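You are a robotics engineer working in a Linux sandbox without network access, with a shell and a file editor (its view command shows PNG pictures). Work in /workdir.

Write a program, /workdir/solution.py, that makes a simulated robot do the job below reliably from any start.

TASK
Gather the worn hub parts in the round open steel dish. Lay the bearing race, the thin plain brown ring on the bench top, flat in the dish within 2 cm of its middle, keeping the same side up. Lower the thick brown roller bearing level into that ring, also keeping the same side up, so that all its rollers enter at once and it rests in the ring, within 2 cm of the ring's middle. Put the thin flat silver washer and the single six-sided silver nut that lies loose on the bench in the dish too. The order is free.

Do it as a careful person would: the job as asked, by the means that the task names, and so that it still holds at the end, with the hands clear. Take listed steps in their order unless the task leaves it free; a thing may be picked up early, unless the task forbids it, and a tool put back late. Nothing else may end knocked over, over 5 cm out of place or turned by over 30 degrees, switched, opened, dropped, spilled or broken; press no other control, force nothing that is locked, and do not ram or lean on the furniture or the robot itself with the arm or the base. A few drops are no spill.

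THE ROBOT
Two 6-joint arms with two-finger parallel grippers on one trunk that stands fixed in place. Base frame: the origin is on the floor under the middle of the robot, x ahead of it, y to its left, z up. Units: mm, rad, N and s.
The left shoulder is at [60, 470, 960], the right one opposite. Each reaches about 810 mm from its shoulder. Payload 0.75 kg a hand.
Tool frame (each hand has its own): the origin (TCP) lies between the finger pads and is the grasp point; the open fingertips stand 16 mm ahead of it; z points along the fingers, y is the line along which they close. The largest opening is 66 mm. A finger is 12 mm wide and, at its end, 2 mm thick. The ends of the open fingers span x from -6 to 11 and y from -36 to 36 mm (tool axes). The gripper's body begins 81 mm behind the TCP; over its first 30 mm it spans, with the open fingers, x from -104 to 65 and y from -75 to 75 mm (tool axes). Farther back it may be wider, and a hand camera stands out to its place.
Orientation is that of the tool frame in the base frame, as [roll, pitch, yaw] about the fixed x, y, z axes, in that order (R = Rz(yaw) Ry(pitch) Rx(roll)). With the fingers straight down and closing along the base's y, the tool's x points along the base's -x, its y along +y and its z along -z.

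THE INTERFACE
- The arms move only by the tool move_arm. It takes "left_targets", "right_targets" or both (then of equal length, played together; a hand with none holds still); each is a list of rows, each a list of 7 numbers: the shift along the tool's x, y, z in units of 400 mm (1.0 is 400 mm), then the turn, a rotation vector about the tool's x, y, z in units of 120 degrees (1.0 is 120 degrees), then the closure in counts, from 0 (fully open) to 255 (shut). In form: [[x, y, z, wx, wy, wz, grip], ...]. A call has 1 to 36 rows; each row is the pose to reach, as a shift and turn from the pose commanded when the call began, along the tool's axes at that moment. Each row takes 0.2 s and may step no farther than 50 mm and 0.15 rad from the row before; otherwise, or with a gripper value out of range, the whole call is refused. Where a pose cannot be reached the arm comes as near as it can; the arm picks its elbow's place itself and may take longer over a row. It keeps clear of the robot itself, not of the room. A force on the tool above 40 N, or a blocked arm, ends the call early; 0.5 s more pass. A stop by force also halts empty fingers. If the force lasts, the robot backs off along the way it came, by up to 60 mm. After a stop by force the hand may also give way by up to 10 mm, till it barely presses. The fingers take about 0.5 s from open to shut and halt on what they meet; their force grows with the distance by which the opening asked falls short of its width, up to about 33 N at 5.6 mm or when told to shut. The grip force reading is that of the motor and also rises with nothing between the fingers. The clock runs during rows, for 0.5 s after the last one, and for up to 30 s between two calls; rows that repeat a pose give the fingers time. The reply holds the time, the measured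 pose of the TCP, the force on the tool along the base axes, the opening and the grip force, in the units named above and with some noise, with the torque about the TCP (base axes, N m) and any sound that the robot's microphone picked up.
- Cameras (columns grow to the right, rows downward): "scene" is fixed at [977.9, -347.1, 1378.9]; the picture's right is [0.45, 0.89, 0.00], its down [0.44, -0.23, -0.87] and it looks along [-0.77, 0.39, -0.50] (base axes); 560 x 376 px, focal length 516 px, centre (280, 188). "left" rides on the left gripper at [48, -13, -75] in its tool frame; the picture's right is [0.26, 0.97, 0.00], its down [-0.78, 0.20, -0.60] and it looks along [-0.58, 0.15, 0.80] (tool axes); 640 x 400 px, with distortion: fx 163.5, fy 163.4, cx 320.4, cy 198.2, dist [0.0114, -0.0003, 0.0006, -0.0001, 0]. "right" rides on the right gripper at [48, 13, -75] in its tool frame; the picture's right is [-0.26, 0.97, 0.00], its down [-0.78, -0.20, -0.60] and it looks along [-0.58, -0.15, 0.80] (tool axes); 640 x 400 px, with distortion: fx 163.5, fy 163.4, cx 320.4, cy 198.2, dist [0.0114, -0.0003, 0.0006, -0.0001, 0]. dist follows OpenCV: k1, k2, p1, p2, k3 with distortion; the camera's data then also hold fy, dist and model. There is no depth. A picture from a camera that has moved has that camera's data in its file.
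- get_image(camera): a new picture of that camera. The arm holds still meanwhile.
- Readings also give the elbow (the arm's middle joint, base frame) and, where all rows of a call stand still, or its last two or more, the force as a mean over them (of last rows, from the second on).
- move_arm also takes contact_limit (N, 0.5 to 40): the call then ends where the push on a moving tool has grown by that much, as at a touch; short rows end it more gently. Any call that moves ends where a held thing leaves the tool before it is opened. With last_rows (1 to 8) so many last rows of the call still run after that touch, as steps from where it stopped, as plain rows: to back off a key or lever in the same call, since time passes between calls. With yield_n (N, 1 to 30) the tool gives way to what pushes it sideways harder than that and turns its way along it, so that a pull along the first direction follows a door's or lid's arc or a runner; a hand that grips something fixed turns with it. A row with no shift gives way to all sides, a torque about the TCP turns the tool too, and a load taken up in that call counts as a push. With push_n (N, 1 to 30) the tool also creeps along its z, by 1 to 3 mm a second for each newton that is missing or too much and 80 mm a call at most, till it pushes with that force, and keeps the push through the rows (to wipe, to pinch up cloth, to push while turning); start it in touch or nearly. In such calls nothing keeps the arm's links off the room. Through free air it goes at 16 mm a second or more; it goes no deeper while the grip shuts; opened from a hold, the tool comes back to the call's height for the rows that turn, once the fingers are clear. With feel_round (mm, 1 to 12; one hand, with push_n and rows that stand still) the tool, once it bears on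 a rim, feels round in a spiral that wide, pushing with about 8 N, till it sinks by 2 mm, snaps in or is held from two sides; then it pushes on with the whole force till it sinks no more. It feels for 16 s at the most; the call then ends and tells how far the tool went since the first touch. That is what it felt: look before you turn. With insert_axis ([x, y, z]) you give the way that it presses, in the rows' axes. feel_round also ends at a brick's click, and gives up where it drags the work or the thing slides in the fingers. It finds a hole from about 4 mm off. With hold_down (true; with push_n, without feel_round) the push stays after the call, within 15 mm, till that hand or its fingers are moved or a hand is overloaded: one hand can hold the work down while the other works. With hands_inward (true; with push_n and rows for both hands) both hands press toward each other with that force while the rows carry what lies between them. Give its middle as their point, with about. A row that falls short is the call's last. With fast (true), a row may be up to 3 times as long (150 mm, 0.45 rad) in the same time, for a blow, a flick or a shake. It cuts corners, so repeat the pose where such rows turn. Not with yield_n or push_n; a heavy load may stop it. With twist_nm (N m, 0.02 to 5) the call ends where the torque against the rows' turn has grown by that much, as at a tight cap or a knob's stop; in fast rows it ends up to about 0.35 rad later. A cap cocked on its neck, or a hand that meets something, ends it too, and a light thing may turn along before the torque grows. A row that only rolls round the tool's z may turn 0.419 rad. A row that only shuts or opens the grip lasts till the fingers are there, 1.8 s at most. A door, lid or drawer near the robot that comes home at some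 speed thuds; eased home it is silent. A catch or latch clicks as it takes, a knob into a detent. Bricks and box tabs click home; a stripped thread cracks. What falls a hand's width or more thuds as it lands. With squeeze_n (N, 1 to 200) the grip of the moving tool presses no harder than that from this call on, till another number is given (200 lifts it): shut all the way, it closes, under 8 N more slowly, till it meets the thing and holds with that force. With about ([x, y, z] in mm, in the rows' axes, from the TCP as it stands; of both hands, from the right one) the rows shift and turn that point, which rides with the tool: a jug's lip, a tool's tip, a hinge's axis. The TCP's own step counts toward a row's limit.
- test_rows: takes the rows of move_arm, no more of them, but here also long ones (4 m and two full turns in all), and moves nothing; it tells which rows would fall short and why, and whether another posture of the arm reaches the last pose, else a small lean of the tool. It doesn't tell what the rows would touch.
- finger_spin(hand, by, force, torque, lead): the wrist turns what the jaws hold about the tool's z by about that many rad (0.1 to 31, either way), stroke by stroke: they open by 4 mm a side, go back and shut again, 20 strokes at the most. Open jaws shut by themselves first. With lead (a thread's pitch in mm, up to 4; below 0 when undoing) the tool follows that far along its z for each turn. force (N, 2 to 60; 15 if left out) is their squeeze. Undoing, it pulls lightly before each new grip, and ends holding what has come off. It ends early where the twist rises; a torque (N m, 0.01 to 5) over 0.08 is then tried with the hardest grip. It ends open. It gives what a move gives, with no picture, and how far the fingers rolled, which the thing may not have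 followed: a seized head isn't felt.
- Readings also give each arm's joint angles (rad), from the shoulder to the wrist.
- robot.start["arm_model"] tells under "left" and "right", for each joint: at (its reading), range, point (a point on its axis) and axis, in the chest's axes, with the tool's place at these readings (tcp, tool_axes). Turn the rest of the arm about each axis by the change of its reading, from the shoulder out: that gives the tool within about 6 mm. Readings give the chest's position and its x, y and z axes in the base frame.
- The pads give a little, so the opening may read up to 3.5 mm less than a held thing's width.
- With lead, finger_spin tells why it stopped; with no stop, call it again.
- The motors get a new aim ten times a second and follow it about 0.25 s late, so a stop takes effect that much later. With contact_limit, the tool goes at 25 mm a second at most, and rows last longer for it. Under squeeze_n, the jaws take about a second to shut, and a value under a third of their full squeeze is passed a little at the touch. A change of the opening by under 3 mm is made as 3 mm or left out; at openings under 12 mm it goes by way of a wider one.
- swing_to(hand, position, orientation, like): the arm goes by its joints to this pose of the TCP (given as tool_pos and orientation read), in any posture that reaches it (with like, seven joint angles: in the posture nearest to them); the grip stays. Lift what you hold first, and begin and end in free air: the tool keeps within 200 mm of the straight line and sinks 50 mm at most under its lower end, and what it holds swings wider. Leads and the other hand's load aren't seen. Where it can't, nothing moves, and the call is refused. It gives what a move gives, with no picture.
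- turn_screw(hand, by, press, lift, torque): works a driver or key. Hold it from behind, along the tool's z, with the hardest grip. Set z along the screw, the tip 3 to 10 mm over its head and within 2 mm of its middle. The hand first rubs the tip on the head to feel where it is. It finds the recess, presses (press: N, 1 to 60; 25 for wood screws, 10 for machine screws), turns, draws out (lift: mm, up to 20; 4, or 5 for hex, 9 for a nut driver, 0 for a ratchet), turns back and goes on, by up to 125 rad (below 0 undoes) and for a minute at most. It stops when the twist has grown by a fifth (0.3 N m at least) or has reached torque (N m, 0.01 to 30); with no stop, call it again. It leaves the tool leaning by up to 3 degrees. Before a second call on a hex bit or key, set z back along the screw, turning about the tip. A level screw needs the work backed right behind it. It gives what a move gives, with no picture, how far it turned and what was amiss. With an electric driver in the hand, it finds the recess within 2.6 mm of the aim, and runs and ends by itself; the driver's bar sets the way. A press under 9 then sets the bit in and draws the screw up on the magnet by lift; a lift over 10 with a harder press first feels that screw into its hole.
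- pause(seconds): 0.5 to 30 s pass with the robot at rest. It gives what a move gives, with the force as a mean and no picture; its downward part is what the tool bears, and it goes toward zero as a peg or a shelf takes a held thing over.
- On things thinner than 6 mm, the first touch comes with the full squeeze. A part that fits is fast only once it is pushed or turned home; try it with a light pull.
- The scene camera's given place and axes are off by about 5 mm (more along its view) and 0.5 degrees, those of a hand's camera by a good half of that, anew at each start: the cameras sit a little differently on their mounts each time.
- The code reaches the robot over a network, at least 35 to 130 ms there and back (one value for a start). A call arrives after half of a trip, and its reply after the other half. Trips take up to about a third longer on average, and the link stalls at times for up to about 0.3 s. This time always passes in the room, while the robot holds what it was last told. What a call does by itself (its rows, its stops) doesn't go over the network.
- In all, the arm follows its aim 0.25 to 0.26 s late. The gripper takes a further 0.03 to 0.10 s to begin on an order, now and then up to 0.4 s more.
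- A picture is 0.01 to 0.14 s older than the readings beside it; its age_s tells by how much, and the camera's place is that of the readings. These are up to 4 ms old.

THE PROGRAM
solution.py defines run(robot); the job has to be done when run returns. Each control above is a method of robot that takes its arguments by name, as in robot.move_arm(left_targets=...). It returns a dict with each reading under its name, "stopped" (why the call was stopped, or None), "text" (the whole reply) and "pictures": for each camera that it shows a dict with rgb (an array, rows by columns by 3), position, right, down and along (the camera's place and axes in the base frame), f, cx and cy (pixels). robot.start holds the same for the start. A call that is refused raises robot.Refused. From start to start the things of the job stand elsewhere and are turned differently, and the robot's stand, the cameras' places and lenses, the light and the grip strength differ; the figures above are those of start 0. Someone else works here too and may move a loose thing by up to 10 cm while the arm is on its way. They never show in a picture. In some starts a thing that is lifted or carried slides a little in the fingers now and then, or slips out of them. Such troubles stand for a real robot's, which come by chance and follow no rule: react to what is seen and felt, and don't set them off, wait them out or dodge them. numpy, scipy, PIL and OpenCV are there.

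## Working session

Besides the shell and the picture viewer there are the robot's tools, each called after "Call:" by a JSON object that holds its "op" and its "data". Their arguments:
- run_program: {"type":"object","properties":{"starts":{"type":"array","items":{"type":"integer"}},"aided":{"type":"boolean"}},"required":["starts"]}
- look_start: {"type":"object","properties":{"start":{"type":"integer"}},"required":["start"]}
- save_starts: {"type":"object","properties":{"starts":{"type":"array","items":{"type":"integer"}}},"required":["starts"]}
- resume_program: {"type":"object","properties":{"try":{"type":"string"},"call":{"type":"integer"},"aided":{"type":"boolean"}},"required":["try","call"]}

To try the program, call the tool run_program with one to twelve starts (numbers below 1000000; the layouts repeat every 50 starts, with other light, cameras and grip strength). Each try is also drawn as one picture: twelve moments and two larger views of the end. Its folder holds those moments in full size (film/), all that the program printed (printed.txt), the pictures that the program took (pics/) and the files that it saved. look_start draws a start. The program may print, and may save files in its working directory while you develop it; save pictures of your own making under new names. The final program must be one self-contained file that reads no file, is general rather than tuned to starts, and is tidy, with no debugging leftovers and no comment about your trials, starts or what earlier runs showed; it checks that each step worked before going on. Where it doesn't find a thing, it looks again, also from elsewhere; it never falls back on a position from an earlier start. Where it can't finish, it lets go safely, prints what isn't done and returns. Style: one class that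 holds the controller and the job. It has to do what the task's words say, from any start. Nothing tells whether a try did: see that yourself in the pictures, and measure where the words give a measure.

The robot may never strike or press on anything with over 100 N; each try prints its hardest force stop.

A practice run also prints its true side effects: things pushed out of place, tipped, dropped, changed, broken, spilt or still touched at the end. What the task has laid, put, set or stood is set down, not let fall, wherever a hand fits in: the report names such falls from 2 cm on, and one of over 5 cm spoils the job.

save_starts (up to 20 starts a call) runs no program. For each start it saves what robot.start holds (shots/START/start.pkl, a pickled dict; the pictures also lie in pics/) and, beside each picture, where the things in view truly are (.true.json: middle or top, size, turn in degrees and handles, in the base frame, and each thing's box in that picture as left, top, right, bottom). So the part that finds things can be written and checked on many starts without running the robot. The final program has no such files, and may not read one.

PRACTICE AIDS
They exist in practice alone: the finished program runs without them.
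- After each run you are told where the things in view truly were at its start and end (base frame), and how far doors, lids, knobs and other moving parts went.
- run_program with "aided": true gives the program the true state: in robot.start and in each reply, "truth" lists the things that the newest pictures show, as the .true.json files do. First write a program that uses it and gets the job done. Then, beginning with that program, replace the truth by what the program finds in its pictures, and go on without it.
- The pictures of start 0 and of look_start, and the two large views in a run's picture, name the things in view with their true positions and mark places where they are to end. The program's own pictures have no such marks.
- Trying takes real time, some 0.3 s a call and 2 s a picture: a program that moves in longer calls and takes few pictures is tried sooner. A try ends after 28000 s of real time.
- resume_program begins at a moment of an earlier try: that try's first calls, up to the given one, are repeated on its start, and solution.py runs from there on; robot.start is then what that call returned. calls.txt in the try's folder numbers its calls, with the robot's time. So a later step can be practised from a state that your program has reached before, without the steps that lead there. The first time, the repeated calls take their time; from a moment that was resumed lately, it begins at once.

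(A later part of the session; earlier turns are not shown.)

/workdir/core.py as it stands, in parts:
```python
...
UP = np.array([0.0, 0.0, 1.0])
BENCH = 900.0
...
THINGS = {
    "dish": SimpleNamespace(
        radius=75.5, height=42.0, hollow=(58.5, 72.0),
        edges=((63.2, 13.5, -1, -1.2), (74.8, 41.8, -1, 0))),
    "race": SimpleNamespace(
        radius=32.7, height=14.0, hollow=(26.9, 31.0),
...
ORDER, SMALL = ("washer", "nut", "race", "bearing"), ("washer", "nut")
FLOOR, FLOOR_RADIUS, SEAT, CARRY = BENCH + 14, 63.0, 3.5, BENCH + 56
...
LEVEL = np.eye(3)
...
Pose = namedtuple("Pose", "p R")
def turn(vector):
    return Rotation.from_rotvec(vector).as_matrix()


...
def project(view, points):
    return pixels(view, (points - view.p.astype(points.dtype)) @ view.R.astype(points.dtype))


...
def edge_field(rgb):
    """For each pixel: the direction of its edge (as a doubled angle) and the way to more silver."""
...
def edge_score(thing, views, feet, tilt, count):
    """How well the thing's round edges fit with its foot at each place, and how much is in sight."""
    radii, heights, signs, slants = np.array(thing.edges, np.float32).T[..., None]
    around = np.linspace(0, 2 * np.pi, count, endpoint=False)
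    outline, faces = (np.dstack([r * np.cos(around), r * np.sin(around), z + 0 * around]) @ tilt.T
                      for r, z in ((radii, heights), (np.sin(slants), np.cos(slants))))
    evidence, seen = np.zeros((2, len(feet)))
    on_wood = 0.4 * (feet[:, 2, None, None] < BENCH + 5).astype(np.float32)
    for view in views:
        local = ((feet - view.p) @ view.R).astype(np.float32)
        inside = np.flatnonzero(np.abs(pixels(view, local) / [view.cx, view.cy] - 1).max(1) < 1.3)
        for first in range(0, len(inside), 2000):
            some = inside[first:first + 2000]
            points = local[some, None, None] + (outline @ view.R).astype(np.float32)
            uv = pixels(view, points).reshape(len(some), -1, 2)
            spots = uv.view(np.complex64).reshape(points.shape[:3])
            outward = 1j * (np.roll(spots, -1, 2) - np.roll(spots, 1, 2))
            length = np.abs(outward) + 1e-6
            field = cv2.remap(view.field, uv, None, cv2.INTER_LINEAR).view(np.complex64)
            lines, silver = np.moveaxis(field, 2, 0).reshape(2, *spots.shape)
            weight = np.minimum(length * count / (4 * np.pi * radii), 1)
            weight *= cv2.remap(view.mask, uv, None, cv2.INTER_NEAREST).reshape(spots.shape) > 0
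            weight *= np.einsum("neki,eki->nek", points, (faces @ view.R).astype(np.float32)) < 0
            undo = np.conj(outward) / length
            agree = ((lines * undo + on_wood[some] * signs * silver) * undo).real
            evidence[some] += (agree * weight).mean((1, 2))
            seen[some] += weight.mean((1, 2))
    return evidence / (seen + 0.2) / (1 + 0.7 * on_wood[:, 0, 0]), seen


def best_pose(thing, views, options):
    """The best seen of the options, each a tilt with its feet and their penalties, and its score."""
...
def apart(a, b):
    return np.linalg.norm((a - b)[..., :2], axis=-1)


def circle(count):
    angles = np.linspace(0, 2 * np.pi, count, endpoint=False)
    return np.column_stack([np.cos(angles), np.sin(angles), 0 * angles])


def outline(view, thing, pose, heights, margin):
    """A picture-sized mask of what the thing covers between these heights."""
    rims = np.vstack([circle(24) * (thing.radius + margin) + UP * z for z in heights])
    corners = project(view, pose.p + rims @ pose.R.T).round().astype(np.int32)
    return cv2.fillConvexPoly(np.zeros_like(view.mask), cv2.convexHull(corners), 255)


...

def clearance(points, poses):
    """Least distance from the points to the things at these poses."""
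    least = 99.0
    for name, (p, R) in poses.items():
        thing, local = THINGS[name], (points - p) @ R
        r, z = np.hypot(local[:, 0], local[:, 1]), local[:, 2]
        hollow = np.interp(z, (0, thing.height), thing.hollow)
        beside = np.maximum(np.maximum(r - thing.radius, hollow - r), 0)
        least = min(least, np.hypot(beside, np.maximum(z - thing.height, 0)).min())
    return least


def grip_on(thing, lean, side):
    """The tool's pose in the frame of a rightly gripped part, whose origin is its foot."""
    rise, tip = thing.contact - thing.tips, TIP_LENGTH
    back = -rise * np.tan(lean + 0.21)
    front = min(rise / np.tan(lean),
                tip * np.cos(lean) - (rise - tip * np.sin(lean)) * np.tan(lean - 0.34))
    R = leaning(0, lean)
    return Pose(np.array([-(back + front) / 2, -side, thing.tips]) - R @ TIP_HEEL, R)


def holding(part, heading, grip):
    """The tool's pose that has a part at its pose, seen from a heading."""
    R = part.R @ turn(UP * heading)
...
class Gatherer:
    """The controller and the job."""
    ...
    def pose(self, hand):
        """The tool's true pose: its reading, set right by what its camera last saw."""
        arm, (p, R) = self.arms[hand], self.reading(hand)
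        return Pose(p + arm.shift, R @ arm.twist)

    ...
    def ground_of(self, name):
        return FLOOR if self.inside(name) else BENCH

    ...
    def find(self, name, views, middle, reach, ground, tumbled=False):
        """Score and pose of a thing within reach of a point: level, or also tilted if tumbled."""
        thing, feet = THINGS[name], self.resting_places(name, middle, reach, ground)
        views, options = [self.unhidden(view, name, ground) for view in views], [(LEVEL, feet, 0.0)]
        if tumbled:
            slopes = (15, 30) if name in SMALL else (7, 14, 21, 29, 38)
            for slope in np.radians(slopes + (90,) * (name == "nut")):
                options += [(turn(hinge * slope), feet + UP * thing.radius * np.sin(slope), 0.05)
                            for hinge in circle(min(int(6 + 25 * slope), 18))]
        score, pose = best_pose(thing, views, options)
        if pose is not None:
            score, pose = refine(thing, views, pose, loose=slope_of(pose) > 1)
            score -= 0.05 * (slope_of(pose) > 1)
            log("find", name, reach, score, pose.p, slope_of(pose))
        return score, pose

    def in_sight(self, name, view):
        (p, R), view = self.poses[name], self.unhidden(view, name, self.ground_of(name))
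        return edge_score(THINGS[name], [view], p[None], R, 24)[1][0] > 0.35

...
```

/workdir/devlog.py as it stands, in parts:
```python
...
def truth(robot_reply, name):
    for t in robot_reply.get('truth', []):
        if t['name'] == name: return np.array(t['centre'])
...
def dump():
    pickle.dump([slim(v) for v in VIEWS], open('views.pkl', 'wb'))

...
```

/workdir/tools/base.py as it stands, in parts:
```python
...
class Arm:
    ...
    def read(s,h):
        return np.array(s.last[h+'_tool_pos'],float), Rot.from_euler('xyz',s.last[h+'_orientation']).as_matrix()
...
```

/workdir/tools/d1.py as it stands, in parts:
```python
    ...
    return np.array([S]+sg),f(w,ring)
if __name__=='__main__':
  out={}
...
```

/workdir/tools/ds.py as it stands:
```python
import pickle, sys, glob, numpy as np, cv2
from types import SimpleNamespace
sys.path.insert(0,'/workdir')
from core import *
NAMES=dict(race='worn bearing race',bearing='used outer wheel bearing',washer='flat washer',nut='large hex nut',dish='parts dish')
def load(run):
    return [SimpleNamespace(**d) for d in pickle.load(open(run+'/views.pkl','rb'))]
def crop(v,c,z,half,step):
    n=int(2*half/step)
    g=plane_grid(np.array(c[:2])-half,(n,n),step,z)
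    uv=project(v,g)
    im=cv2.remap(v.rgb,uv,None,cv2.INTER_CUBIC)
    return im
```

```bash
cd /workdir && cat > tools/ev.py <<'EOF'
import sys,glob,pickle,numpy as np,re
NAMES=dict(dish='parts dish',race='worn bearing race',bearing='used outer wheel bearing',washer='flat washer',nut='large hex nut')
for run in sorted(sum([glob.glob('/workdir/runs/%s*'%a) for a in sys.argv[1:]],[])):
    try: V=pickle.load(open(run+'/views.pkl','rb'))
    except Exception: print(run,'no views'); continue
    out=open(run+'/out.txt').read()
    t=V[-1]['truth']; s=''
    if t:
        d=np.array(t[NAMES['dish']]['centre']); r=np.array(t[NAMES['race']]['centre'])
        for n in list(NAMES)[1:]:
            c=np.array(t[NAMES[n]]['centre'])
            s+=' %s d%.0f r%.0f z%.0f t%s |'%(n,np.linalg.norm((c-d)[:2]),np.linalg.norm((c-r)[:2]),c[2],t[NAMES[n]]['tilt'])
    print(run.split('/')[-1],s,''.join(m[0] for m in re.findall(r'===== (\w+)',out)),'slips',out.count('left the tool'),'stops',out.count('STOP')-out.count('left the tool'),'hunts',sum('hunt' in v['tag'] for v in V)//2,out.splitlines()[-1][:30])
EOF
python3 tools/ev.py 011; grep -v "look\|find \(dish\|race\|bearing\|nut\)" runs/011_start0/out.txt | sed -n 9,75p | cut -c1-170; grep -v "look" runs/011_start5/out.txt | sed -n 14,34p | cut -c1-170
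```

```text
011_start0  race d7 r0 z922 t2 | bearing d7 r0 z927 t1 | washer d37 r32 z915 t0 | nut d41 r48 z919 t0 | wwnrbb slips 1 stops 0 hunts 1 All parts are in the dish.
011_start4  race d15 r0 z921 t0 | bearing d15 r0 z926 t2 | washer d36 r51 z915 t0 | nut d42 r45 z919 t0 | wnrrb slips 0 stops 0 hunts 0 All parts are in the dish.
011_start5  race d156 r0 z907 t0 | bearing d225 r374 z908 t0 | washer d181 r204 z901 t0 | nut d147 r255 z905 t0 | w slips 0 stops 0 hunts 0 
011_start6  race d9 r0 z921 t0 | bearing d9 r0 z926 t1 | washer d48 r57 z915 t0 | nut d51 r58 z919 t0 | wnrbb slips 0 stops 0 hunts 0 All parts are in the dish.
011_start7  race d10 r0 z921 t0 | bearing d10 r0 z927 t3 | washer d46 r56 z915 t0 | nut d50 r58 z919 t0 | wnnrb slips 0 stops 0 hunts 0 All parts are in the dish.
011_start9  race d6 r0 z921 t0 | bearing d6 r0 z926 t1 | washer d47 r52 z915 t0 | nut d49 r55 z919 t0 | wnrb slips 0 stops 0 hunts 0 All parts are in the dish.
       find washer [225. 450.] 1.19 [384.7  13.8 900. ] 0.00
       ===== washer 1
       plan washer 8.29 ('right', array([13., 45.]), '0.4 5.2')
   16 t42 r to [ 377.     2.4 1014.5] err [-0.3  0.8 -2.9] [-0.3  0.4  0.1] el 0.78 F [-16 -25 -11] w 66.0 0.0 [[13, 19], [3, 12]]
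       find washer 6 1.20 [384.7  13.7 900. ] 0.00
   18 t46 r to [385.7  15.2 944.9] err [ 1.5 -0.2 -1.5] [-0.1 -0.2 -0.2] el 0.91 F [4 6 8] w 66.0 0.0 [[14, 19], [2, 12]]
       find washer 6 1.23 [384.6  13.6 900. ] 0.00
   21 t50 r to [385.6  15.1 920.9] err [-1.1  0.7  3.1] [-0.1 -0.1  0.1] el 0.97 F [6 8 6] w 40.0 0.1 [[14, 19], [0, 12]]
   22 t50 r nu [385.6  15.1 920.9] err [-0.4 -1.1 -3.1] [-0.1  0.1 -0. ] el 0.99 F [ 6 11  4] w 40.0 0.1 [[14, 19], [2, 12]]
   23 t51 r nu [385.6  15.1 920.9] err [-0.3 -0.7 -1.3] [-0.   0.1  0. ] el 0.98 F [-14 -19  -4] w 40.0 0.1 [[14, 19], [2, 13]]
   24 t53 r to [385.6  15.1 912.9] err [0.8 0.1 4.5] [ 0.4 -0.1 -0. ] el 0.99 F [ 8 12 18] w 40.0 0.1 [[14, 19], [2, 13]]
       closed 24.10 33.20 [2.  1.8 0.5]
   STOP 26 move_arm stopped in row 14 (right hand): the held thing left the tool; the commanded pose is now the measured one
   26 t58 r to [565.5  17.3 972.6] err [-39.3  -1.7  -2.8] [-5.7  4.8  2.8] el 0.83 F [-6 -8 -4] w 0.0 25.7 [[14, 19], [2, 13]]
   27 t60 r to [ 500.8  -10.8 1033.5] err [ 1.5  0.9 -5.2] [-0.4  0.2  0. ] el 0.94 F [20 20  5] w 0.0 25.5 [[14, 24], [-1, 13]]
   29 t66 r to [ 330. -400. 1100.] err [0.1 1.7 1.9] [-0.  -0.9 -0. ] el 1.77 F [12  4  7] w 65.6 0.1 [[14, 21], [0, 13]]
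   30 t70 l to [ 468.5   51.  1040. ] err [-5.4  0.3 -8. ] [ 0.8  0.7 -0.3] el 0.89 F [-17  23 -10] w 66.0 0.0 [[10, 19], [0, 13]]
   32 t74 l to [ 492.7   76.  1040. ] err [-1.2  1.8 -7.5] [ 0.6  0.6 -0.2] el 0.86 F [-24  18 -11] w 66.0 0.1 [[10, 19], [0, 19]]
       find washer 140 0.40 [630.9 157.6 900. ] 0.00
       find washer 140 0.64 [500.1  19.  914. ] 0.00
       find washer 140 0.82 [668.4  68.4 905.9] 31.76
       find washer 140 0.95 [562.5 -40.4 920.7] 36.65
       ===== washer 2
       plan washer 90.59 ('right', array([39., 45.]), '81.3 5.2')
       ===== nut 1
       plan nut 11.03 ('left', array([39., 39.]), '1.3 9.7')
   34 t84 l to [ 338.7  -71.3 1002.6] err [-1.2  0.8 -5.3] [0.6 0.6 0.2] el 1.20 F [-7 22 -4] w 66.0 0.0 [[12, 19], [0, 20]]
   36 t87 l to [366.9 -96.7 947.6] err [-0.5  0.7 -3.9] [-0.2  0.4  0.3] el 1.10 F [-10  23  -2] w 66.0 0.1 [[12, 19], [0, 24]]
   39 t91 l to [366.9 -96.7 919.6] err [-2.8 -0.1 -1.8] [ 0.   0.2 -0.1] el 1.15 F [-4  8  5] w 38.1 0.3 [[12, 19], [3, 24]]
   40 t92 l nu [366.9 -96.7 919.6] err [-0.9 -0.1 -1.8] [-0.  -0.1 -0.2] el 1.15 F [-10  18   2] w 38.1 0.5 [[12, 19], [3, 24]]
       closed 18.00 33.20 [ 2.2  0.7 -1.8]
   42 t98 l to [568.7   0.6 975.6] err [ 1.3  1.8 -3.8] [ 0.4  0.3 -0.1] el 0.67 F [-4  5  1] w 17.9 33.0 [[15, 19], [3, 22]]
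   44 t101 l to [568.7   0.6 941.6] err [-1.6  2.1 -8.1] [ 0.5 -0.  -0.1] el 0.83 F [ 26 -24   2] w 17.9 33.4 [[15, 17], [9, 22]]
   45 t102 l nu [568.7   0.6 941.6] err [-2.3  1.6 -4.6] [ 0.4  0.4 -0.2] el 0.81 F [-7  7 -8] w 17.9 33.1 [[15, 17], [9, 28]]
   46 t102 l nu [568.7   0.6 941.6] err [ 1.2 -2.   1.4] [-0.9 -1.   0.5] el 0.81 F [ 7 -6 -4] w 17.9 32.4 [[15, 17], [9, 34]]
   47 t104 l nu [568.7   0.6 941.6] err [-0.9 -0.4 -0.3] [-0.1 -0.3 -0.1] el 0.80 F [-3  1 -7] w 17.9 33.1 [[15, 17], [9, 34]]
   49 t106 l to [568.7   0.6 931.1] err [-0.8  1.6  1.8] [-0.3 -0.   0.3] el 0.83 F [ 5 -4  8] w 17.9 32.7 [[15, 17], [9, 34]]
       down [-0.8  1.6 -0.7]
   51 t110 l to [ 539.8   28.2 1029.7] err [  0.6   0.6 -12.4] [0.7 1.  0.1] el 0.89 F [ 23 -21   3] w 26.9 0.1 [[15, 23], [12, 34]]
       find washer 6 0.99 [557.6 -42.2 921.4] 38.79
       ===== race 1
       plan race 5.05 ('left', array([33., 33.]), '1.9 3.1')
   54 t116 l to [ 351.1  148.2 1006.3] err [ 0.5 -1.6 -0.8] [0.3 0.  0.1] el 1.90 F [ 13 -12   1] w 66.0 0.1 [[15, 25], [10, 34]]
   56 t120 l to [360.8 117.1 949.4] err [-1.5 -1.6  2.7] [-0.1  0.1 -0.2] el 1.91 F [0 0 6] w 66.0 0.1 [[13, 25], [7, 34]]
   59 t123 l to [360.8 117.  921.4] err [ 0.4 -0.4  1.8] [-0.  -0.2 -0.5] el 1.96 F [ 2 -2  7] w 24.0 0.1 [[13, 25], [5, 34]]
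       closed 6.00 33.00 [ 0.9 -0.8  1.4]
   61 t129 l to [536.7  23.9 977.4] err [ 1.4  3.4 -0.2] [0.6 0.2 0.3] el 0.86 F [-23  22  -8] w 5.8 32.7 [[14, 25], [5, 31]]
       grip race 0.81 [-0.3  1.4 -4.2] [ 5.4 -0.3  0. ]
   63 t132 l to [537.7  24.2 978.8] err [-0.7 -0.1  0.1] [ 0.2  0.1 -0.2] el 0.84 F [-19  17  -7] w 5.8 32.8 [[14, 25], [5, 31]]
   64 t133 l to [537.7  24.2 944.8] err [-1.7  3.1 -6.6] [ 0.2  0.5 -0.3] el 0.97 F [ 6 -6  6] w 5.8 33.1 [[14, 25], [11, 31]]
   65 t134 l nu [537.7  24.2 944.8] err [-0.6  3.  -4.2] [0.5 0.2 0.2] el 0.96 F [-22  19  -5] w 5.8 33.1 [[14, 25], [11, 34]]
   66 t135 l nu [537.7  24.2 944.8] err [0.7 0.2 0.7] [-0.1 -0.3 -0.2] el 0.95 F [-7  7  0] w 5.8 33.3 [[14, 25], [11, 34]]
       grip race 0.79 [0.  0.2 0. ] [-0.1  0.4  0. ]
   68 t138 l to [537.4  24.2 934.3] err [ 0.6 -0.4  3. ] [-0.7 -0.1  0.2] el 0.98 F [1 0 8] w 5.8 33.0 [[14, 25], [11, 34]]
       down [ 0.6 -0.4  0.5]
   70 t142 l to [ 517.9   51.1 1035.8] err [-0.3 -1.5 -4.2] [ 0.1 -0.2  0. ] el 0.96 F [ 22 -19   5] w 12.8 0.0 [[14, 26], [16, 34]]
       ===== bearing 1
       plan bearing 2.84 ('left', array([39., 39.]), '1.5 1.3')
   73 t148 l to [ 321.  -119.6 1003.2] err [0.7 0.3 0.6] [-0.5  0.6  0. ] el 1.04 F [-10  23  -4] w 65.6 0.1 [[13, 26], [16, 35]]
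   75 t151 l to [ 336.4 -153.8  954.6] err [-1.1 -0.5  1.9] [-0.   0.2  0.1] el 0.84 F [-8 21 -3] w 65.6 0.0 [[13, 26], [16, 32]]
   78 t155 l to [ 336.2 -153.8  926.6] err [1.7 0.7 0.7] [-0.1  0.1  0. ] el 0.91 F [ 1 -6  6] w 65.6 0.0 [[13, 26], [16, 32]]
   79 t156 l nu [ 336.2 -153.8  926.6] err [ 0.6 -0.  -2.2] [-0.   0.2  0.1] el 0.91 F [ 4 -6  6] w 65.6 0.0 [[13, 26], [16, 32]]
   80 t157 l nu [ 336.2 -153.8  926.6] err [-0.6 -1.3  1.4] [0.4 0.1 0.2] el 0.88 F [-11  29  -4] w 65.6 0.1 [[13, 26], [16, 26]]
       closed 55.40 32.90 [-0.4 -1.6  1.6]
   82 t163 l to [514.    1.7 982.6] err [-2.1  0.5 -4.3] [ 0.2  0.6 -0.1] el 0.97 F [-18  22  -6] w 55.4 33.1 [[12, 26], [16, 31]]
       grip bearing 0.93 [-3.1 -0.1 -0.2] [ 0.  -0.3  0. ]
   84 t165 l nu [517.6   0.6 982.8] err [-0.   0.   0.1] [-0.5  0.1  0.4] el 0.93 F [-19  24  -7] w 55.4 32.7 [[13, 26], [16, 30]]
       ===== washer 1
       plan washer 3.54 ('right', array([20., 27.]), '0.5 1.6')
   16 t41 r to [ 306.8   70.  1012.4] err [-1.3 -0.  -5.3] [ 0.   0.6 -0.2] el 0.90 F [-10 -23  -8] w 66.0 0.0 [[9, 24], [0, 23]]
       find dish 6 0.69 [456.3 -42.2 900. ] 0.00
       find washer 6 1.22 [314.9  87.8 900. ] 0.00
   18 t44 r to [315.2  88.6 945.3] err [-1.7  1.3 -3.4] [ 0.1  0.6 -0.1] el 0.91 F [ -9 -23  -3] w 66.0 0.1 [[11, 24], [0, 22]]
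       find dish 6 0.30 [456.2 -41.8 900. ] 0.00
       find washer 6 0.88 [322.7  86.9 907.8] 51.77
Traceback (most recent call last):
  File "solution.py", line 1115, in run
    g.run()
    ~~~~~^^
  File "solution.py", line 1057, in run
    self.move(name)
    ~~~~~~~~~^^^^^^
  File "solution.py", line 1009, in move
    if pick is None or not self.pick(name, pick):
                           ~~~~~~~~~^^^^^^^^^^^^
  File "solution.py", line 937, in pick
    self.follow(hand, [(above, R)], step=8.0)
    ~~~~~~~~~~~^^^^^^^^^^^^^^^^^^^^^^^^^^^^^^
```

```bash
cd /workdir/tools && cat > d5.py <<'EOF'
from ds import *
def draw(v,name,pose,im,s,col):
    t=THINGS[name]
    for r,h,_,_ in t.edges:
        pts=project(v,pose.p+(circle(24)*r+UP*h)@pose.R.T)
        for q in pts: cv2.circle(im,tuple(((q+0.5)*s).astype(int)),1,col,-1)
ims=[]
for run,calls,name in (('011_start0',(31,33,53),'washer'),('011_start5',(19,),'washer')):
    V=load('/workdir/runs/'+run)
    for k,v in enumerate(V):
        if v.call in calls:
            s=3; im=cv2.resize(v.rgb[...,::-1],None,fx=s,fy=s,interpolation=cv2.INTER_CUBIC)
            nxt=[w for w in V[k+1:] if name in w.poses]
            if nxt: draw(v,name,Pose(*nxt[0].poses[name]),im,s,(0,0,255))
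            c=project(v,np.array(v.truth[NAMES[name]]['centre']))*s
            c=np.clip(c,[320,240],[640*s-320,400*s-240]).astype(int)
            ims.append(im[c[1]-240:c[1]+240,c[0]-320:c[0]+320])
cv2.imwrite('/workdir/view/m.png',np.vstack([np.hstack(ims[:2]),np.hstack(ims[2:4])]))
EOF
python3 d5.py
```

```text
(no output)
```

View /workdir/view/m.png

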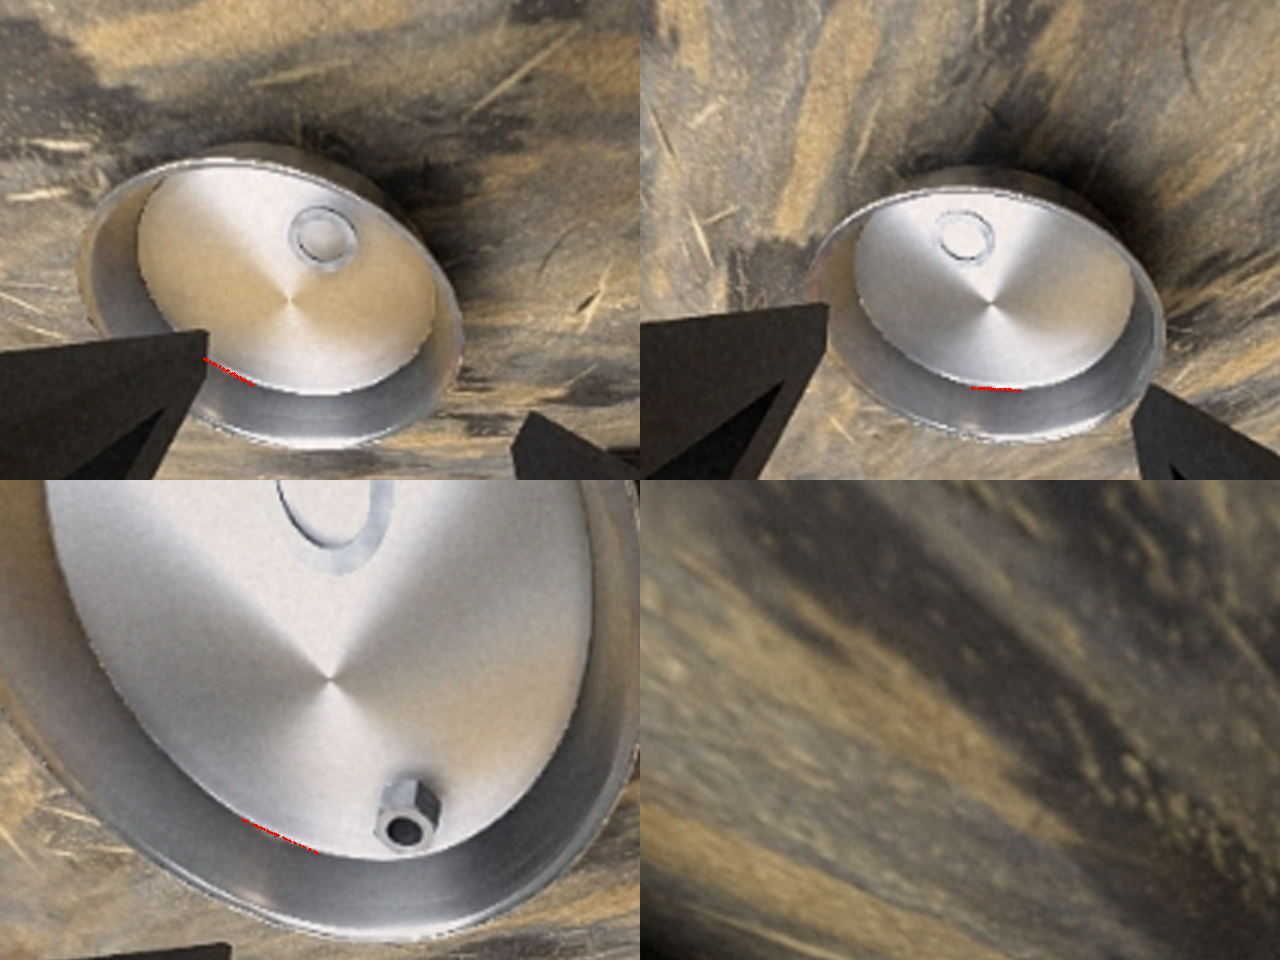

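```bash
cd /workdir && python3 - <<'EOF'
s=open('core.py').read()
def rep(a,b,n=1):
    global s
    assert s.count(a)==n,(a,s.count(a))
    s=s.replace(a,b)
def between(a,b,new):
    global s
    i=s.index(a); j=s.index(b,i); s=s[:i]+new+s[j:]
between("            undo = np.conj(outward) / length\n","    return evidence / (seen",'''            undo = np.conj(outward) / length
            bent = undo ** 2
            bent -= (bent * weight).sum((1, 2), keepdims=True) / (weight.sum((1, 2), keepdims=True) + 1e-6)
            agree = (lines * bent + on_wood[some] * signs * silver * undo).real
            evidence[some] += (agree * weight).mean((1, 2))
            seen[some] += (np.abs(bent) ** 2 * weight).mean((1, 2))
''')
between("def clearance(","def grip_on(",'''def clearance(points, poses):
    """Least distance from a set of points, or from each of many sets, to the things at these poses."""
    least = np.full(points.shape[:-2], 99.0)
    for name, (p, R) in poses.items():
        thing, local = THINGS[name], (points - p) @ R
        r, z = np.hypot(local[..., 0], local[..., 1]), local[..., 2]
        hollow = np.interp(z, (0, thing.height), thing.hollow)
        beside = np.maximum(np.maximum(r - thing.radius, hollow - r), 0)
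        least = np.minimum(least, np.hypot(beside, np.maximum(z - thing.height, 0)).min(-1))
    return least


def propped(thing, feet, poses):
    """Tilts at which a thing could lean on the others, each with the places where it could."""
    slopes = np.radians((15, 30) if thing.radius < 20 else (7, 14, 21, 29, 38))
    feet = feet[clearance(feet[:, None], poses) < thing.radius + 4]
    for slope in slopes:
        for hinge in circle(int(6 + 18 * slope)):
            tilt, raised = turn(hinge * slope), feet + UP * thing.radius * np.sin(slope)
            underside = circle(16) * thing.radius @ tilt.T
            yield tilt, raised[clearance(raised[:, None] + underside[underside[:, 2] > 0], poses) < 3]


''')
between("        if tumbled:\n            slopes = (15, 30)","        score, pose = best_pose(thing, views, options)",'''        if tumbled:
            others = {other: pose for other, pose in self.poses.items() if other != name}
            options += [(tilt, places, 0.05) for tilt, places in propped(thing, feet, others)]
        if tumbled and name == "nut":
            options += [(turn(hinge * np.pi / 2), feet + UP * 9.5, 0.05) for hinge in circle(12)]
''')
open('core.py','w').write(s)
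EOF
cat > tools/d6.py <<'EOF'
import sys,time
from ds import *
import core
from multiprocessing import Pool
core.log=lambda *a:None
def cases(run,every):
    V=load(run); out=[]; k=0
    for v in V[7:]:
        if not v.truth: continue
        v.field=core.edge_field(v.rgb)
        g=Gatherer.__new__(Gatherer); g.poses={}; good=[]
        for n,(p,R) in v.poses.items():
            t=v.truth.get(NAMES[n])
            if t is None: continue
            c=np.array(t['centre'])
            if apart(c,p)<9 and t['tilt']<5 and R[2,2]>0.99: g.poses[n]=Pose(p,LEVEL); good.append(n)
            else: g.poses[n]=Pose(c-UP*THINGS[n].height/2,LEVEL)
        if 'dish' not in good: continue
        for n in good:
            if n=='dish' or not g.in_sight(n,v): continue
            k+=1
            if k%every: continue
            p=g.poses[n]; gr=g.ground_of(n)
            ts,_=g.find(n,[v],p.p,6,gr)
            w=SimpleNamespace(**vars(v)); w.mask=v.mask&~outline(v,THINGS[n],p,[0,THINGS[n].height],3)
            fs=[g.find(n,[w],p.p,125,G,tb) for G in (BENCH,FLOOR) for tb in (False,True)]
            out.append((run[-10:],v.call,n,gr,ts,*[f[0] for f in fs]))
    return out
def f(r): return cases(r,int(sys.argv[1]))
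if __name__=='__main__':
    t=time.time()
    runs=sorted(sum([glob.glob('/workdir/runs/%s*'%a) for a in sys.argv[2:]],[]))
    R=sum(Pool(2).map(f,runs,1),[])
    pickle.dump(R,open('/tmp/d6.pkl','wb'))
    np.set_printoptions(precision=2,suppress=True)
    for n in ORDER:
        for G in (BENCH,FLOOR):
            a=np.array([r[4] for r in R if r[2]==n and r[3]==G])
            if len(a): print(n,G,len(a),'true',np.percentile(a,[0,5,25,50,90]))
        a=np.array([r[5:] for r in R if r[2]==n])
        print('   false 50/90/100: bench',np.percentile(a[:,0],[50,90,100]),'tum',np.percentile(a[:,1],[50,90,100]),'dish',np.percentile(a[:,2],[50,90,100]),'tum',np.percentile(a[:,3],[50,90,100]))
    print('time',time.time()-t)
EOF
cd tools && OMP_NUM_THREADS=1 OPENBLAS_NUM_THREADS=1 python3 d6.py 2 010 011
```

```text
washer 900.0 9 true [1.11 1.15 1.22 1.23 1.26]
washer 914.0 32 true [0.41 0.44 0.61 0.74 0.86]
   false 50/90/100: bench [0.28 0.35 0.39] tum [0.3  0.38 0.4 ] dish [0.32 0.43 0.53] tum [0.33 0.44 0.53]
nut 900.0 23 true [1.03 1.04 1.09 1.13 1.21]
nut 914.0 18 true [0.12 0.34 0.56 0.61 0.73]
   false 50/90/100: bench [0.34 0.39 0.48] tum [0.36 0.41 0.48] dish [0.3  0.45 0.51] tum [0.31 0.45 0.51]
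race 900.0 20 true [0.65 0.68 0.76 0.82 0.87]
race 914.0 11 true [0.5  0.56 0.67 0.76 0.93]
   false 50/90/100: bench [0.17 0.21 0.26] tum [0.16 0.22 0.26] dish [0.24 0.33 0.35] tum [0.26 0.33 0.33]
bearing 900.0 25 true [0.71 0.73 0.77 0.82 0.88]
bearing 914.0 5 true [0.61 0.62 0.64 0.67 0.74]
   false 50/90/100: bench [0.18 0.22 0.24] tum [0.19 0.23 0.24] dish [0.09 0.33 0.44] tum [0.18 0.41 0.49]
time 108.27746248245239
```

```bash
cd /workdir/tools && cat > d7.py <<'EOF'
from ds import *
R=pickle.load(open('/tmp/d6.pkl','rb'))
ims=[]
for name in ('nut','washer'):
    sel=sorted([r for r in R if r[2]==name and r[3]==FLOOR],key=lambda r:r[4])
    for r in sel[:9]+sel[-3:]:
        run=glob.glob('/workdir/runs/*'+r[0])[0]
        v=[v for v in load(run) if v.call==r[1]][0]
        p=v.poses[name][0]
        c=project(v,p+UP*4); M=np.array([[5,0,100-5*c[0]],[0,5,100-5*c[1]]])
        im=cv2.warpAffine(v.rgb[...,::-1],M,(200,200),flags=cv2.INTER_CUBIC)
        cv2.putText(im,'%s %d %.2f'%(r[0][-8:],r[1],r[4]),(3,14),0,0.45,(0,0,255),1); cv2.putText(im,v.tag,(3,194),0,0.45,(0,0,255),1); ims.append(im)
cv2.imwrite('/workdir/view/m.png',np.vstack([np.hstack(ims[i:i+6]) for i in range(0,24,6)]))
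EOF
python3 d7.py
```

```text
(no output)
```

View /workdir/view/m.png

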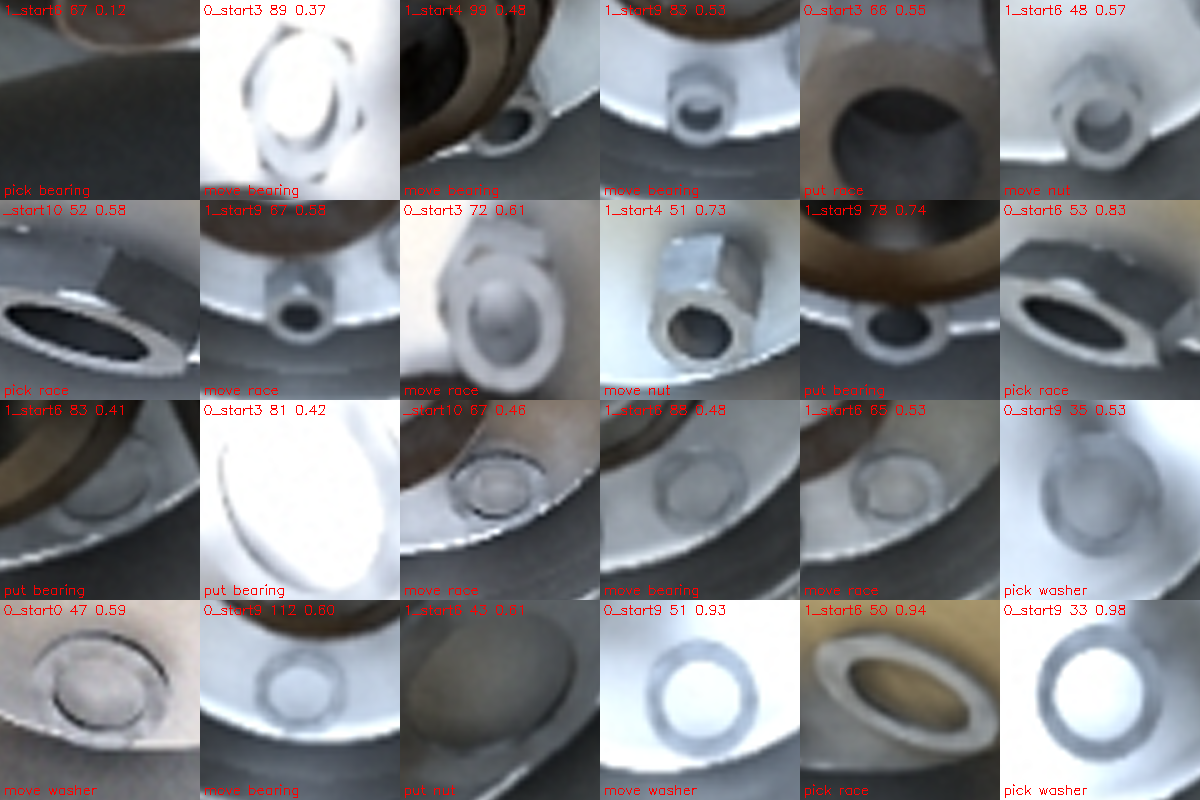

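```bash
cd /workdir && cat > tools/lg.sh <<'EOF'
#!/bin/bash
# lg.sh RUN : compact log, finds of the current target only
awk '/=====/{cur=$2} /look/{next} /find/{ if($2!=cur && !($3>10 && $4>0.5)) next } {print}' /workdir/runs/$1/out.txt | sed 's/ \[\[.*//; s/  */ /g' | tail -n +9
EOF
chmod +x tools/lg.sh; tools/lg.sh 011_start4 | head -80
```

```text
 find dish [225. 450.] 0.74 [585.2 14.6 900. ] 0.00
 find race [225. 450.] 0.98 [501.6 163.4 900. ] 0.00
 find bearing [225. 450.] 0.81 [ 536.5 -249. 900. ] 0.00
 find washer [225. 450.] 1.14 [387. 113.4 900. ] 0.00
 find nut [225. 450.] 1.06 [422.1 -48.9 900. ] 0.00
 ===== washer 1
 plan washer 20.07 ('left', array([ 6., 33.]), '0.2 17.9')
 16 t39 l to [ 384. 116.7 1015.7] err [-1.2 0.9 -2.9] [ 0.5 0.4 -0. ] el 1.24 F [-13 16 -7] w 66.1 0.1
 find washer 6 1.22 [386.8 113.3 900. ] 0.00
 18 t42 l to [388. 111.9 944.3] err [ 1.3 1.5 -2.2] [ 0.2 -0. 0.1] el 1.40 F [ 3 -4 6] w 66.1 0.0
 find washer 6 1.26 [386.8 113.3 900. ] 0.00
 21 t46 l to [388. 112. 920.3] err [-1.1 -0.7 0.7] [-0.1 -0.1 -0.2] el 1.45 F [ 2 -2 6] w 40.0 0.1
 22 t48 l to [388. 112. 912.3] err [-0.9 -0.6 4.4] [-0.4 -0. 0.3] el 1.46 F [ 3 -6 17] w 39.5 0.0
 closed 24.10 21.40 [1.7 0.8 0.6]
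 24 t53 l to [555.4 44.2 973.4] err [-0.1 2. -4.2] [0.4 0.5 0.2] el 0.86 F [-20 18 -4] w 24.1 21.4
 26 t55 l to [555.4 44.2 951.4] err [-0.5 -0.9 -1.3] [-0.1 0.2 0.1] el 0.92 F [ 22 -18 3] w 24.1 21.2
 find dish 125 0.51 [585.5 15. 900. ] 0.00
 28 t58 l to [555.4 44.2 940.9] err [ 2.3 1.6 -1.3] [ 0.2 -0.2 0.2] el 0.95 F [ 4 -3 6] w 24.1 21.0
 down [ 2.3 1.6 -3.8]
 30 t62 l to [ 533. 67.6 1036.4] err [ 0.6 0.2 -5.7] [ 0.4 0.3 -0.2] el 0.92 F [ 21 -18 4] w 31.1 0.0
 find washer 6 0.68 [562.3 41.7 914. ] 0.00
 ===== nut 1
 plan nut 20.78 ('left', array([45., 45.]), '2.3 18.5')
 33 t68 l to [410.1 -4. 998.4] err [ 1.4 -0.2 -2.4] [ 0.1 -0. 0.1] el 1.42 F [ 16 -15 0] w 66.1 0.1
 find nut 6 1.04 [422.1 -48.9 900. ] 0.00
 35 t72 l to [421.1 -45. 947.1] err [-0.8 0.6 -2. ] [ 0.2 0.3 -0.1] el 1.32 F [-12 16 1] w 66.1 0.1
 find nut 6 1.04 [422.3 -48.8 900. ] 0.00
 38 t76 l to [421.2 -44.9 919.1] err [ 0.4 -0.5 0.8] [-0.2 -0.1 -0. ] el 1.35 F [ 2 -3 5] w 38.1 0.1
 closed 18.20 21.50 [ 0.3 -0. 0.1]
 40 t82 l to [618.2 37.5 975.1] err [ 1.6 2.8 -2.9] [0.2 0.2 0.1] el 0.59 F [-26 23 -5] w 18.2 20.4
 42 t83 l nu [618.2 37.5 975.1] err [-0.1 0.7 -0.8] [ 0.1 -0.2 0.1] el 0.59 F [-21 22 -5] w 18.2 20.7
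 43 t85 l to [618.2 37.5 947.1] err [-0.8 0.5 -6.1] [ 0.4 0.2 -0.2] el 0.69 F [0 0 2] w 18.2 21.3
 44 t86 l nu [618.2 37.5 947.1] err [-2.2 0.2 -6.4] [ 0.3 0.8 -0.2] el 0.69 F [-21 19 -5] w 18.2 20.9
 45 t87 l nu [618.2 37.5 947.1] err [ 0.2 1.6 -1.6] [ 0.3 -0. 0.4] el 0.68 F [-13 13 -2] w 18.2 20.9
 47 t89 l to [618.2 37.5 936.6] err [ 0.4 0.8 -0.8] [-0.1 0.3 0.1] el 0.70 F [ 4 -5 6] w 18.2 20.7
 down [ 0.4 0.8 -3.3]
 49 t94 l to [ 578.3 51.4 1025.2] err [ 0.8 -1. -1.3] [-0.1 0. -0. ] el 0.83 F [ 23 -22 4] w 27.2 0.1
 find nut 6 0.74 [622.5 37.4 914. ] 0.00
 ===== race 1
 plan race 15.17 ('left', array([45., 45.]), '2.4 12.8')
 52 t99 l to [460.5 200. 998.4] err [2.6 0. 4.9] [ 0.2 -0.8 -0.1] el 1.76 F [15 -8 0] w 66.1 0.0
 find race 6 0.80 [501.7 163.6 900. ] 0.00
 54 t102 l to [471.8 159.2 948.6] err [ 3.5 -0.3 7.1] [-0.2 -0.9 -0.2] el 1.73 F [-13 7 2] w 66.1 0.0
 55 t104 l nu [471.8 159.2 948.6] err [ 0.9 -0.2 0.2] [ 0. -0.6 0.1] el 1.75 F [4 0 6] w 66.1 0.0
 find race 6 0.30 [504.6 157.5 919.7] 36.90
 find race 125 0.74 [549.8 210.4 900. ] 0.00
 57 t107 l to [ 461. 199.3 1028.2] err [1.6 0.2 4.1] [ 0.2 -0.7 -0.1] el 1.71 F [ 2 -1 -8] w 66.1 0.1
 ===== race 2
 plan race 14.98 ('left', array([45., 45.]), '2.4 12.6')
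 59 t110 l to [504.7 241.8 998.4] err [-0.5 -0.7 3.3] [ 0. -0.3 0. ] el 1.70 F [-15 3 -2] w 66.1 0.0
 find race 6 0.84 [550.4 210.8 900. ] 0.00
 61 t113 l to [521.2 203. 948.6] err [ 0.2 -1.7 0.8] [ 0.2 -0.2 0.2] el 1.67 F [-15 6 1] w 66.1 0.0
 find race 6 0.73 [550.4 210.1 900. ] 0.00
 64 t117 l to [521.2 202.3 920.6] err [ 0.5 0.1 -0.6] [-0.2 -0.1 0.1] el 1.71 F [ 4 -1 8] w 24.6 0.1
 closed 6.70 20.90 [ 0.5 0.3 -0.8]
 66 t123 l to [562.4 -8.8 976.6] err [-0.6 0.4 -7.7] [ 0.4 0.5 -0.4] el 0.76 F [-25 20 -5] w 6.7 21.1
 grip race 0.73 [-1.3 -1.6 -0.7] [-4.4 0.3 0. ]
 68 t125 l to [563. -9.8 975. ] err [ -1.5 0.9 -10. ] [ 1.2 0.4 -0.4] el 0.80 F [ 30 -23 1] w 6.7 20.7
 69 t126 l to [563. -9.8 975. ] err [-0.1 1. -1.2] [-0.2 0.4 0. ] el 0.80 F [ 0 -2 -8] w 6.7 21.2
 70 t128 l to [563. -9.8 941. ] err [-1.2 1.5 -4.4] [ 0.1 0.5 -0. ] el 0.89 F [ 6 -4 6] w 6.7 20.9
 71 t129 l nu [563. -9.8 941. ] err [-1.5 0.5 -5.4] [0.4 0.3 0.1] el 0.89 F [-23 20 -3] w 6.7 21.1
 72 t130 l nu [563. -9.8 941. ] err [1.2 0.1 0.4] [ 0.2 0.2 -0.1] el 0.86 F [-20 16 -1] w 6.7 20.9
 grip race 0.70 [ 0.1 0.1 -0.3] [0.1 0.3 0. ]
 74 t132 l to [562.8 -9.7 930.9] err [ 1.9 -0. 2.7] [ 0. 0. -0.2] el 0.90 F [ 26 -20 1] w 6.4 20.3
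 down [ 1.9 -0. 0.2]
 76 t137 l to [ 540.2 25.6 1025.6] err [ 2. -1.4 3.6] [-0.3 -0.6 0.1] el 1.01 F [ 22 -18 2] w 12.6 0.0
 find race 6 0.77 [593.6 1.3 914. ] 0.00
 ===== bearing 1
 plan bearing 14.34 ('right', array([45., 45.]), '2.4 11.9')
 79 t144 l to [ 330. 400. 1100.] err [-2. -0.6 7.1] [-0.2 -1.5 -0. ] el 1.78 F [12 -5 7] w 66.1 0.1
 80 t147 r to [ 492.4 -239.1 998.5] err [-0.4 -0.7 -0.8] [ 0.1 0.5 -0. ] el 1.76 F [-11 -10 -2] w 66.1 0.0
 find bearing 6 0.80 [ 536.5 -248.7 900. ] 0.00
 82 t150 r to [ 532.7 -247.6 954.1] err [ 0.6 -2.1 -3.4] [ 0. 0.1 -0.4] el 1.70 F [-14 -8 1] w 66.1 0.1
 find bearing 6 0.76 [ 536.4 -248.7 900. ] 0.00
 85 t154 r to [ 532.6 -247.6 926.1] err [-0.3 1.2 -0.4] [-0. 0. 0.] el 1.74 F [2 2 6] w 66.1 0.0
 closed 55.70 20.90 [-0.2 1.3 -0.6]
 87 t161 r to [589.9 -0.2 982.1] err [-2.8 0.2 -8.6] [-0.2 0.8 0.1] el 0.58 F [-25 -26 -8] w 55.7 21.2
 grip bearing 0.81 [0.3 0. 1.7] [ 0.1 -0.6 -0. ]
 find dish 125 0.53 [585.3 14.7 900. ] 0.00
 89 t164 r to [589.8 -1. 980.5] err [3.8 1.2 2.2] [ 0.3 -0.6 0.3] el 0.49 F [-24 -24 -6] w 55.7 20.9
```

```bash
cd /workdir && for r in 011_start7 011_start4 011_start6 011_start9 010_start3 010_start10; do echo $r; tools/lg.sh $r | sed -n '/===== bearing/,$p' | grep -A6 "grip bearing" | grep "grip\|down\|find bear" | tr '\n' ';'; echo; python3 - <<EOF
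import pickle
V=pickle.load(open('runs/$r/views.pkl','rb'))
print([(v['tag'],v['truth']['used outer wheel bearing']['tilt'],v['truth']['used outer wheel bearing']['foot_top_z']) for v in V[-3:]])
EOF
done
```

```text
011_start7
 grip bearing 0.81 [0.4 0.1 0.7] [0.9 0. 0. ]; grip bearing 0.78 [ 0.1 -0.1 -0.2] [-0.2 -0.1 -0. ]; down [0.7 0.3 2.6]; find bearing 6 0.61 [451. -87.4 917.5] 0.00;
[('put bearing', 1, [952.0, 970.0]), ('put bearing', 1, [935.0, 953.0]), ('move bearing', 3, [916.0, 937.0])]
011_start4
 grip bearing 0.81 [0.3 0. 1.7] [ 0.1 -0.6 -0. ]; grip bearing 0.89 [-0.1 0. 0.1] [0.1 0.1 0. ]; down [ 0.6 -0.4 4.1]; find bearing 6 0.74 [591.6 1.1 920.8] 2.59;
[('put bearing', 2, [944.0, 963.0]), ('put bearing', 1, [930.0, 948.0]), ('move bearing', 2, [916.0, 936.0])]
011_start6
 grip bearing 0.81 [0.2 0. 0.2] [ 0.1 -0.5 -0. ]; grip bearing 0.83 [-0.7 0. 0.6] [-0.5 0.8 -0. ]; down [ 0.3 -0.1 2.9]; find bearing 6 0.70 [ 484.1 -143.7 917.5] 0.00;
[('put bearing', 1, [951.0, 969.0]), ('put bearing', 1, [930.0, 949.0]), ('move bearing', 1, [917.0, 936.0])]
011_start9
 grip bearing 0.79 [ 1.6 -0.1 -0.1] [ 0.1 -1.2 0. ]; grip bearing 0.81 [-1. 0.3 0.9] [0.4 0.9 0. ]; down [-0. 1.3 1.8]; find bearing 6 0.68 [ 421.8 -185.1 917.5] 0.00;
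[('put bearing', 2, [956.0, 975.0]), ('put bearing', 2, [931.0, 949.0]), ('move bearing', 1, [917.0, 936.0])]
010_start3
 grip bearing 0.85 [-1. 0.3 -1.2] [-0. 0.4 0. ]; grip bearing 0.85 [-0.3 0.1 0.3] [ 0.6 -0.2 0. ]; down [0.6 0.4 0.9]; find bearing 6 0.64 [483.8 -89.2 917.5] 0.00;
[('put bearing', 1, [950.0, 968.0]), ('put bearing', 0, [932.0, 948.0]), ('move bearing', 1, [917.0, 935.0])]
010_start10
 grip bearing 0.90 [-0.9 0.2 -0.8] [-0.1 -0.2 -0. ]; grip bearing 0.83 [-0.3 0.1 0.3] [0.4 0. 0. ]; down [1.2 0.4 0.7]; find bearing 6 0.71 [497.4 -74.3 917.5] 0.00;
[('put bearing', 0, [950.0, 967.0]), ('put bearing', 1, [929.0, 947.0]), ('move bearing', 1, [917.0, 935.0])]
```

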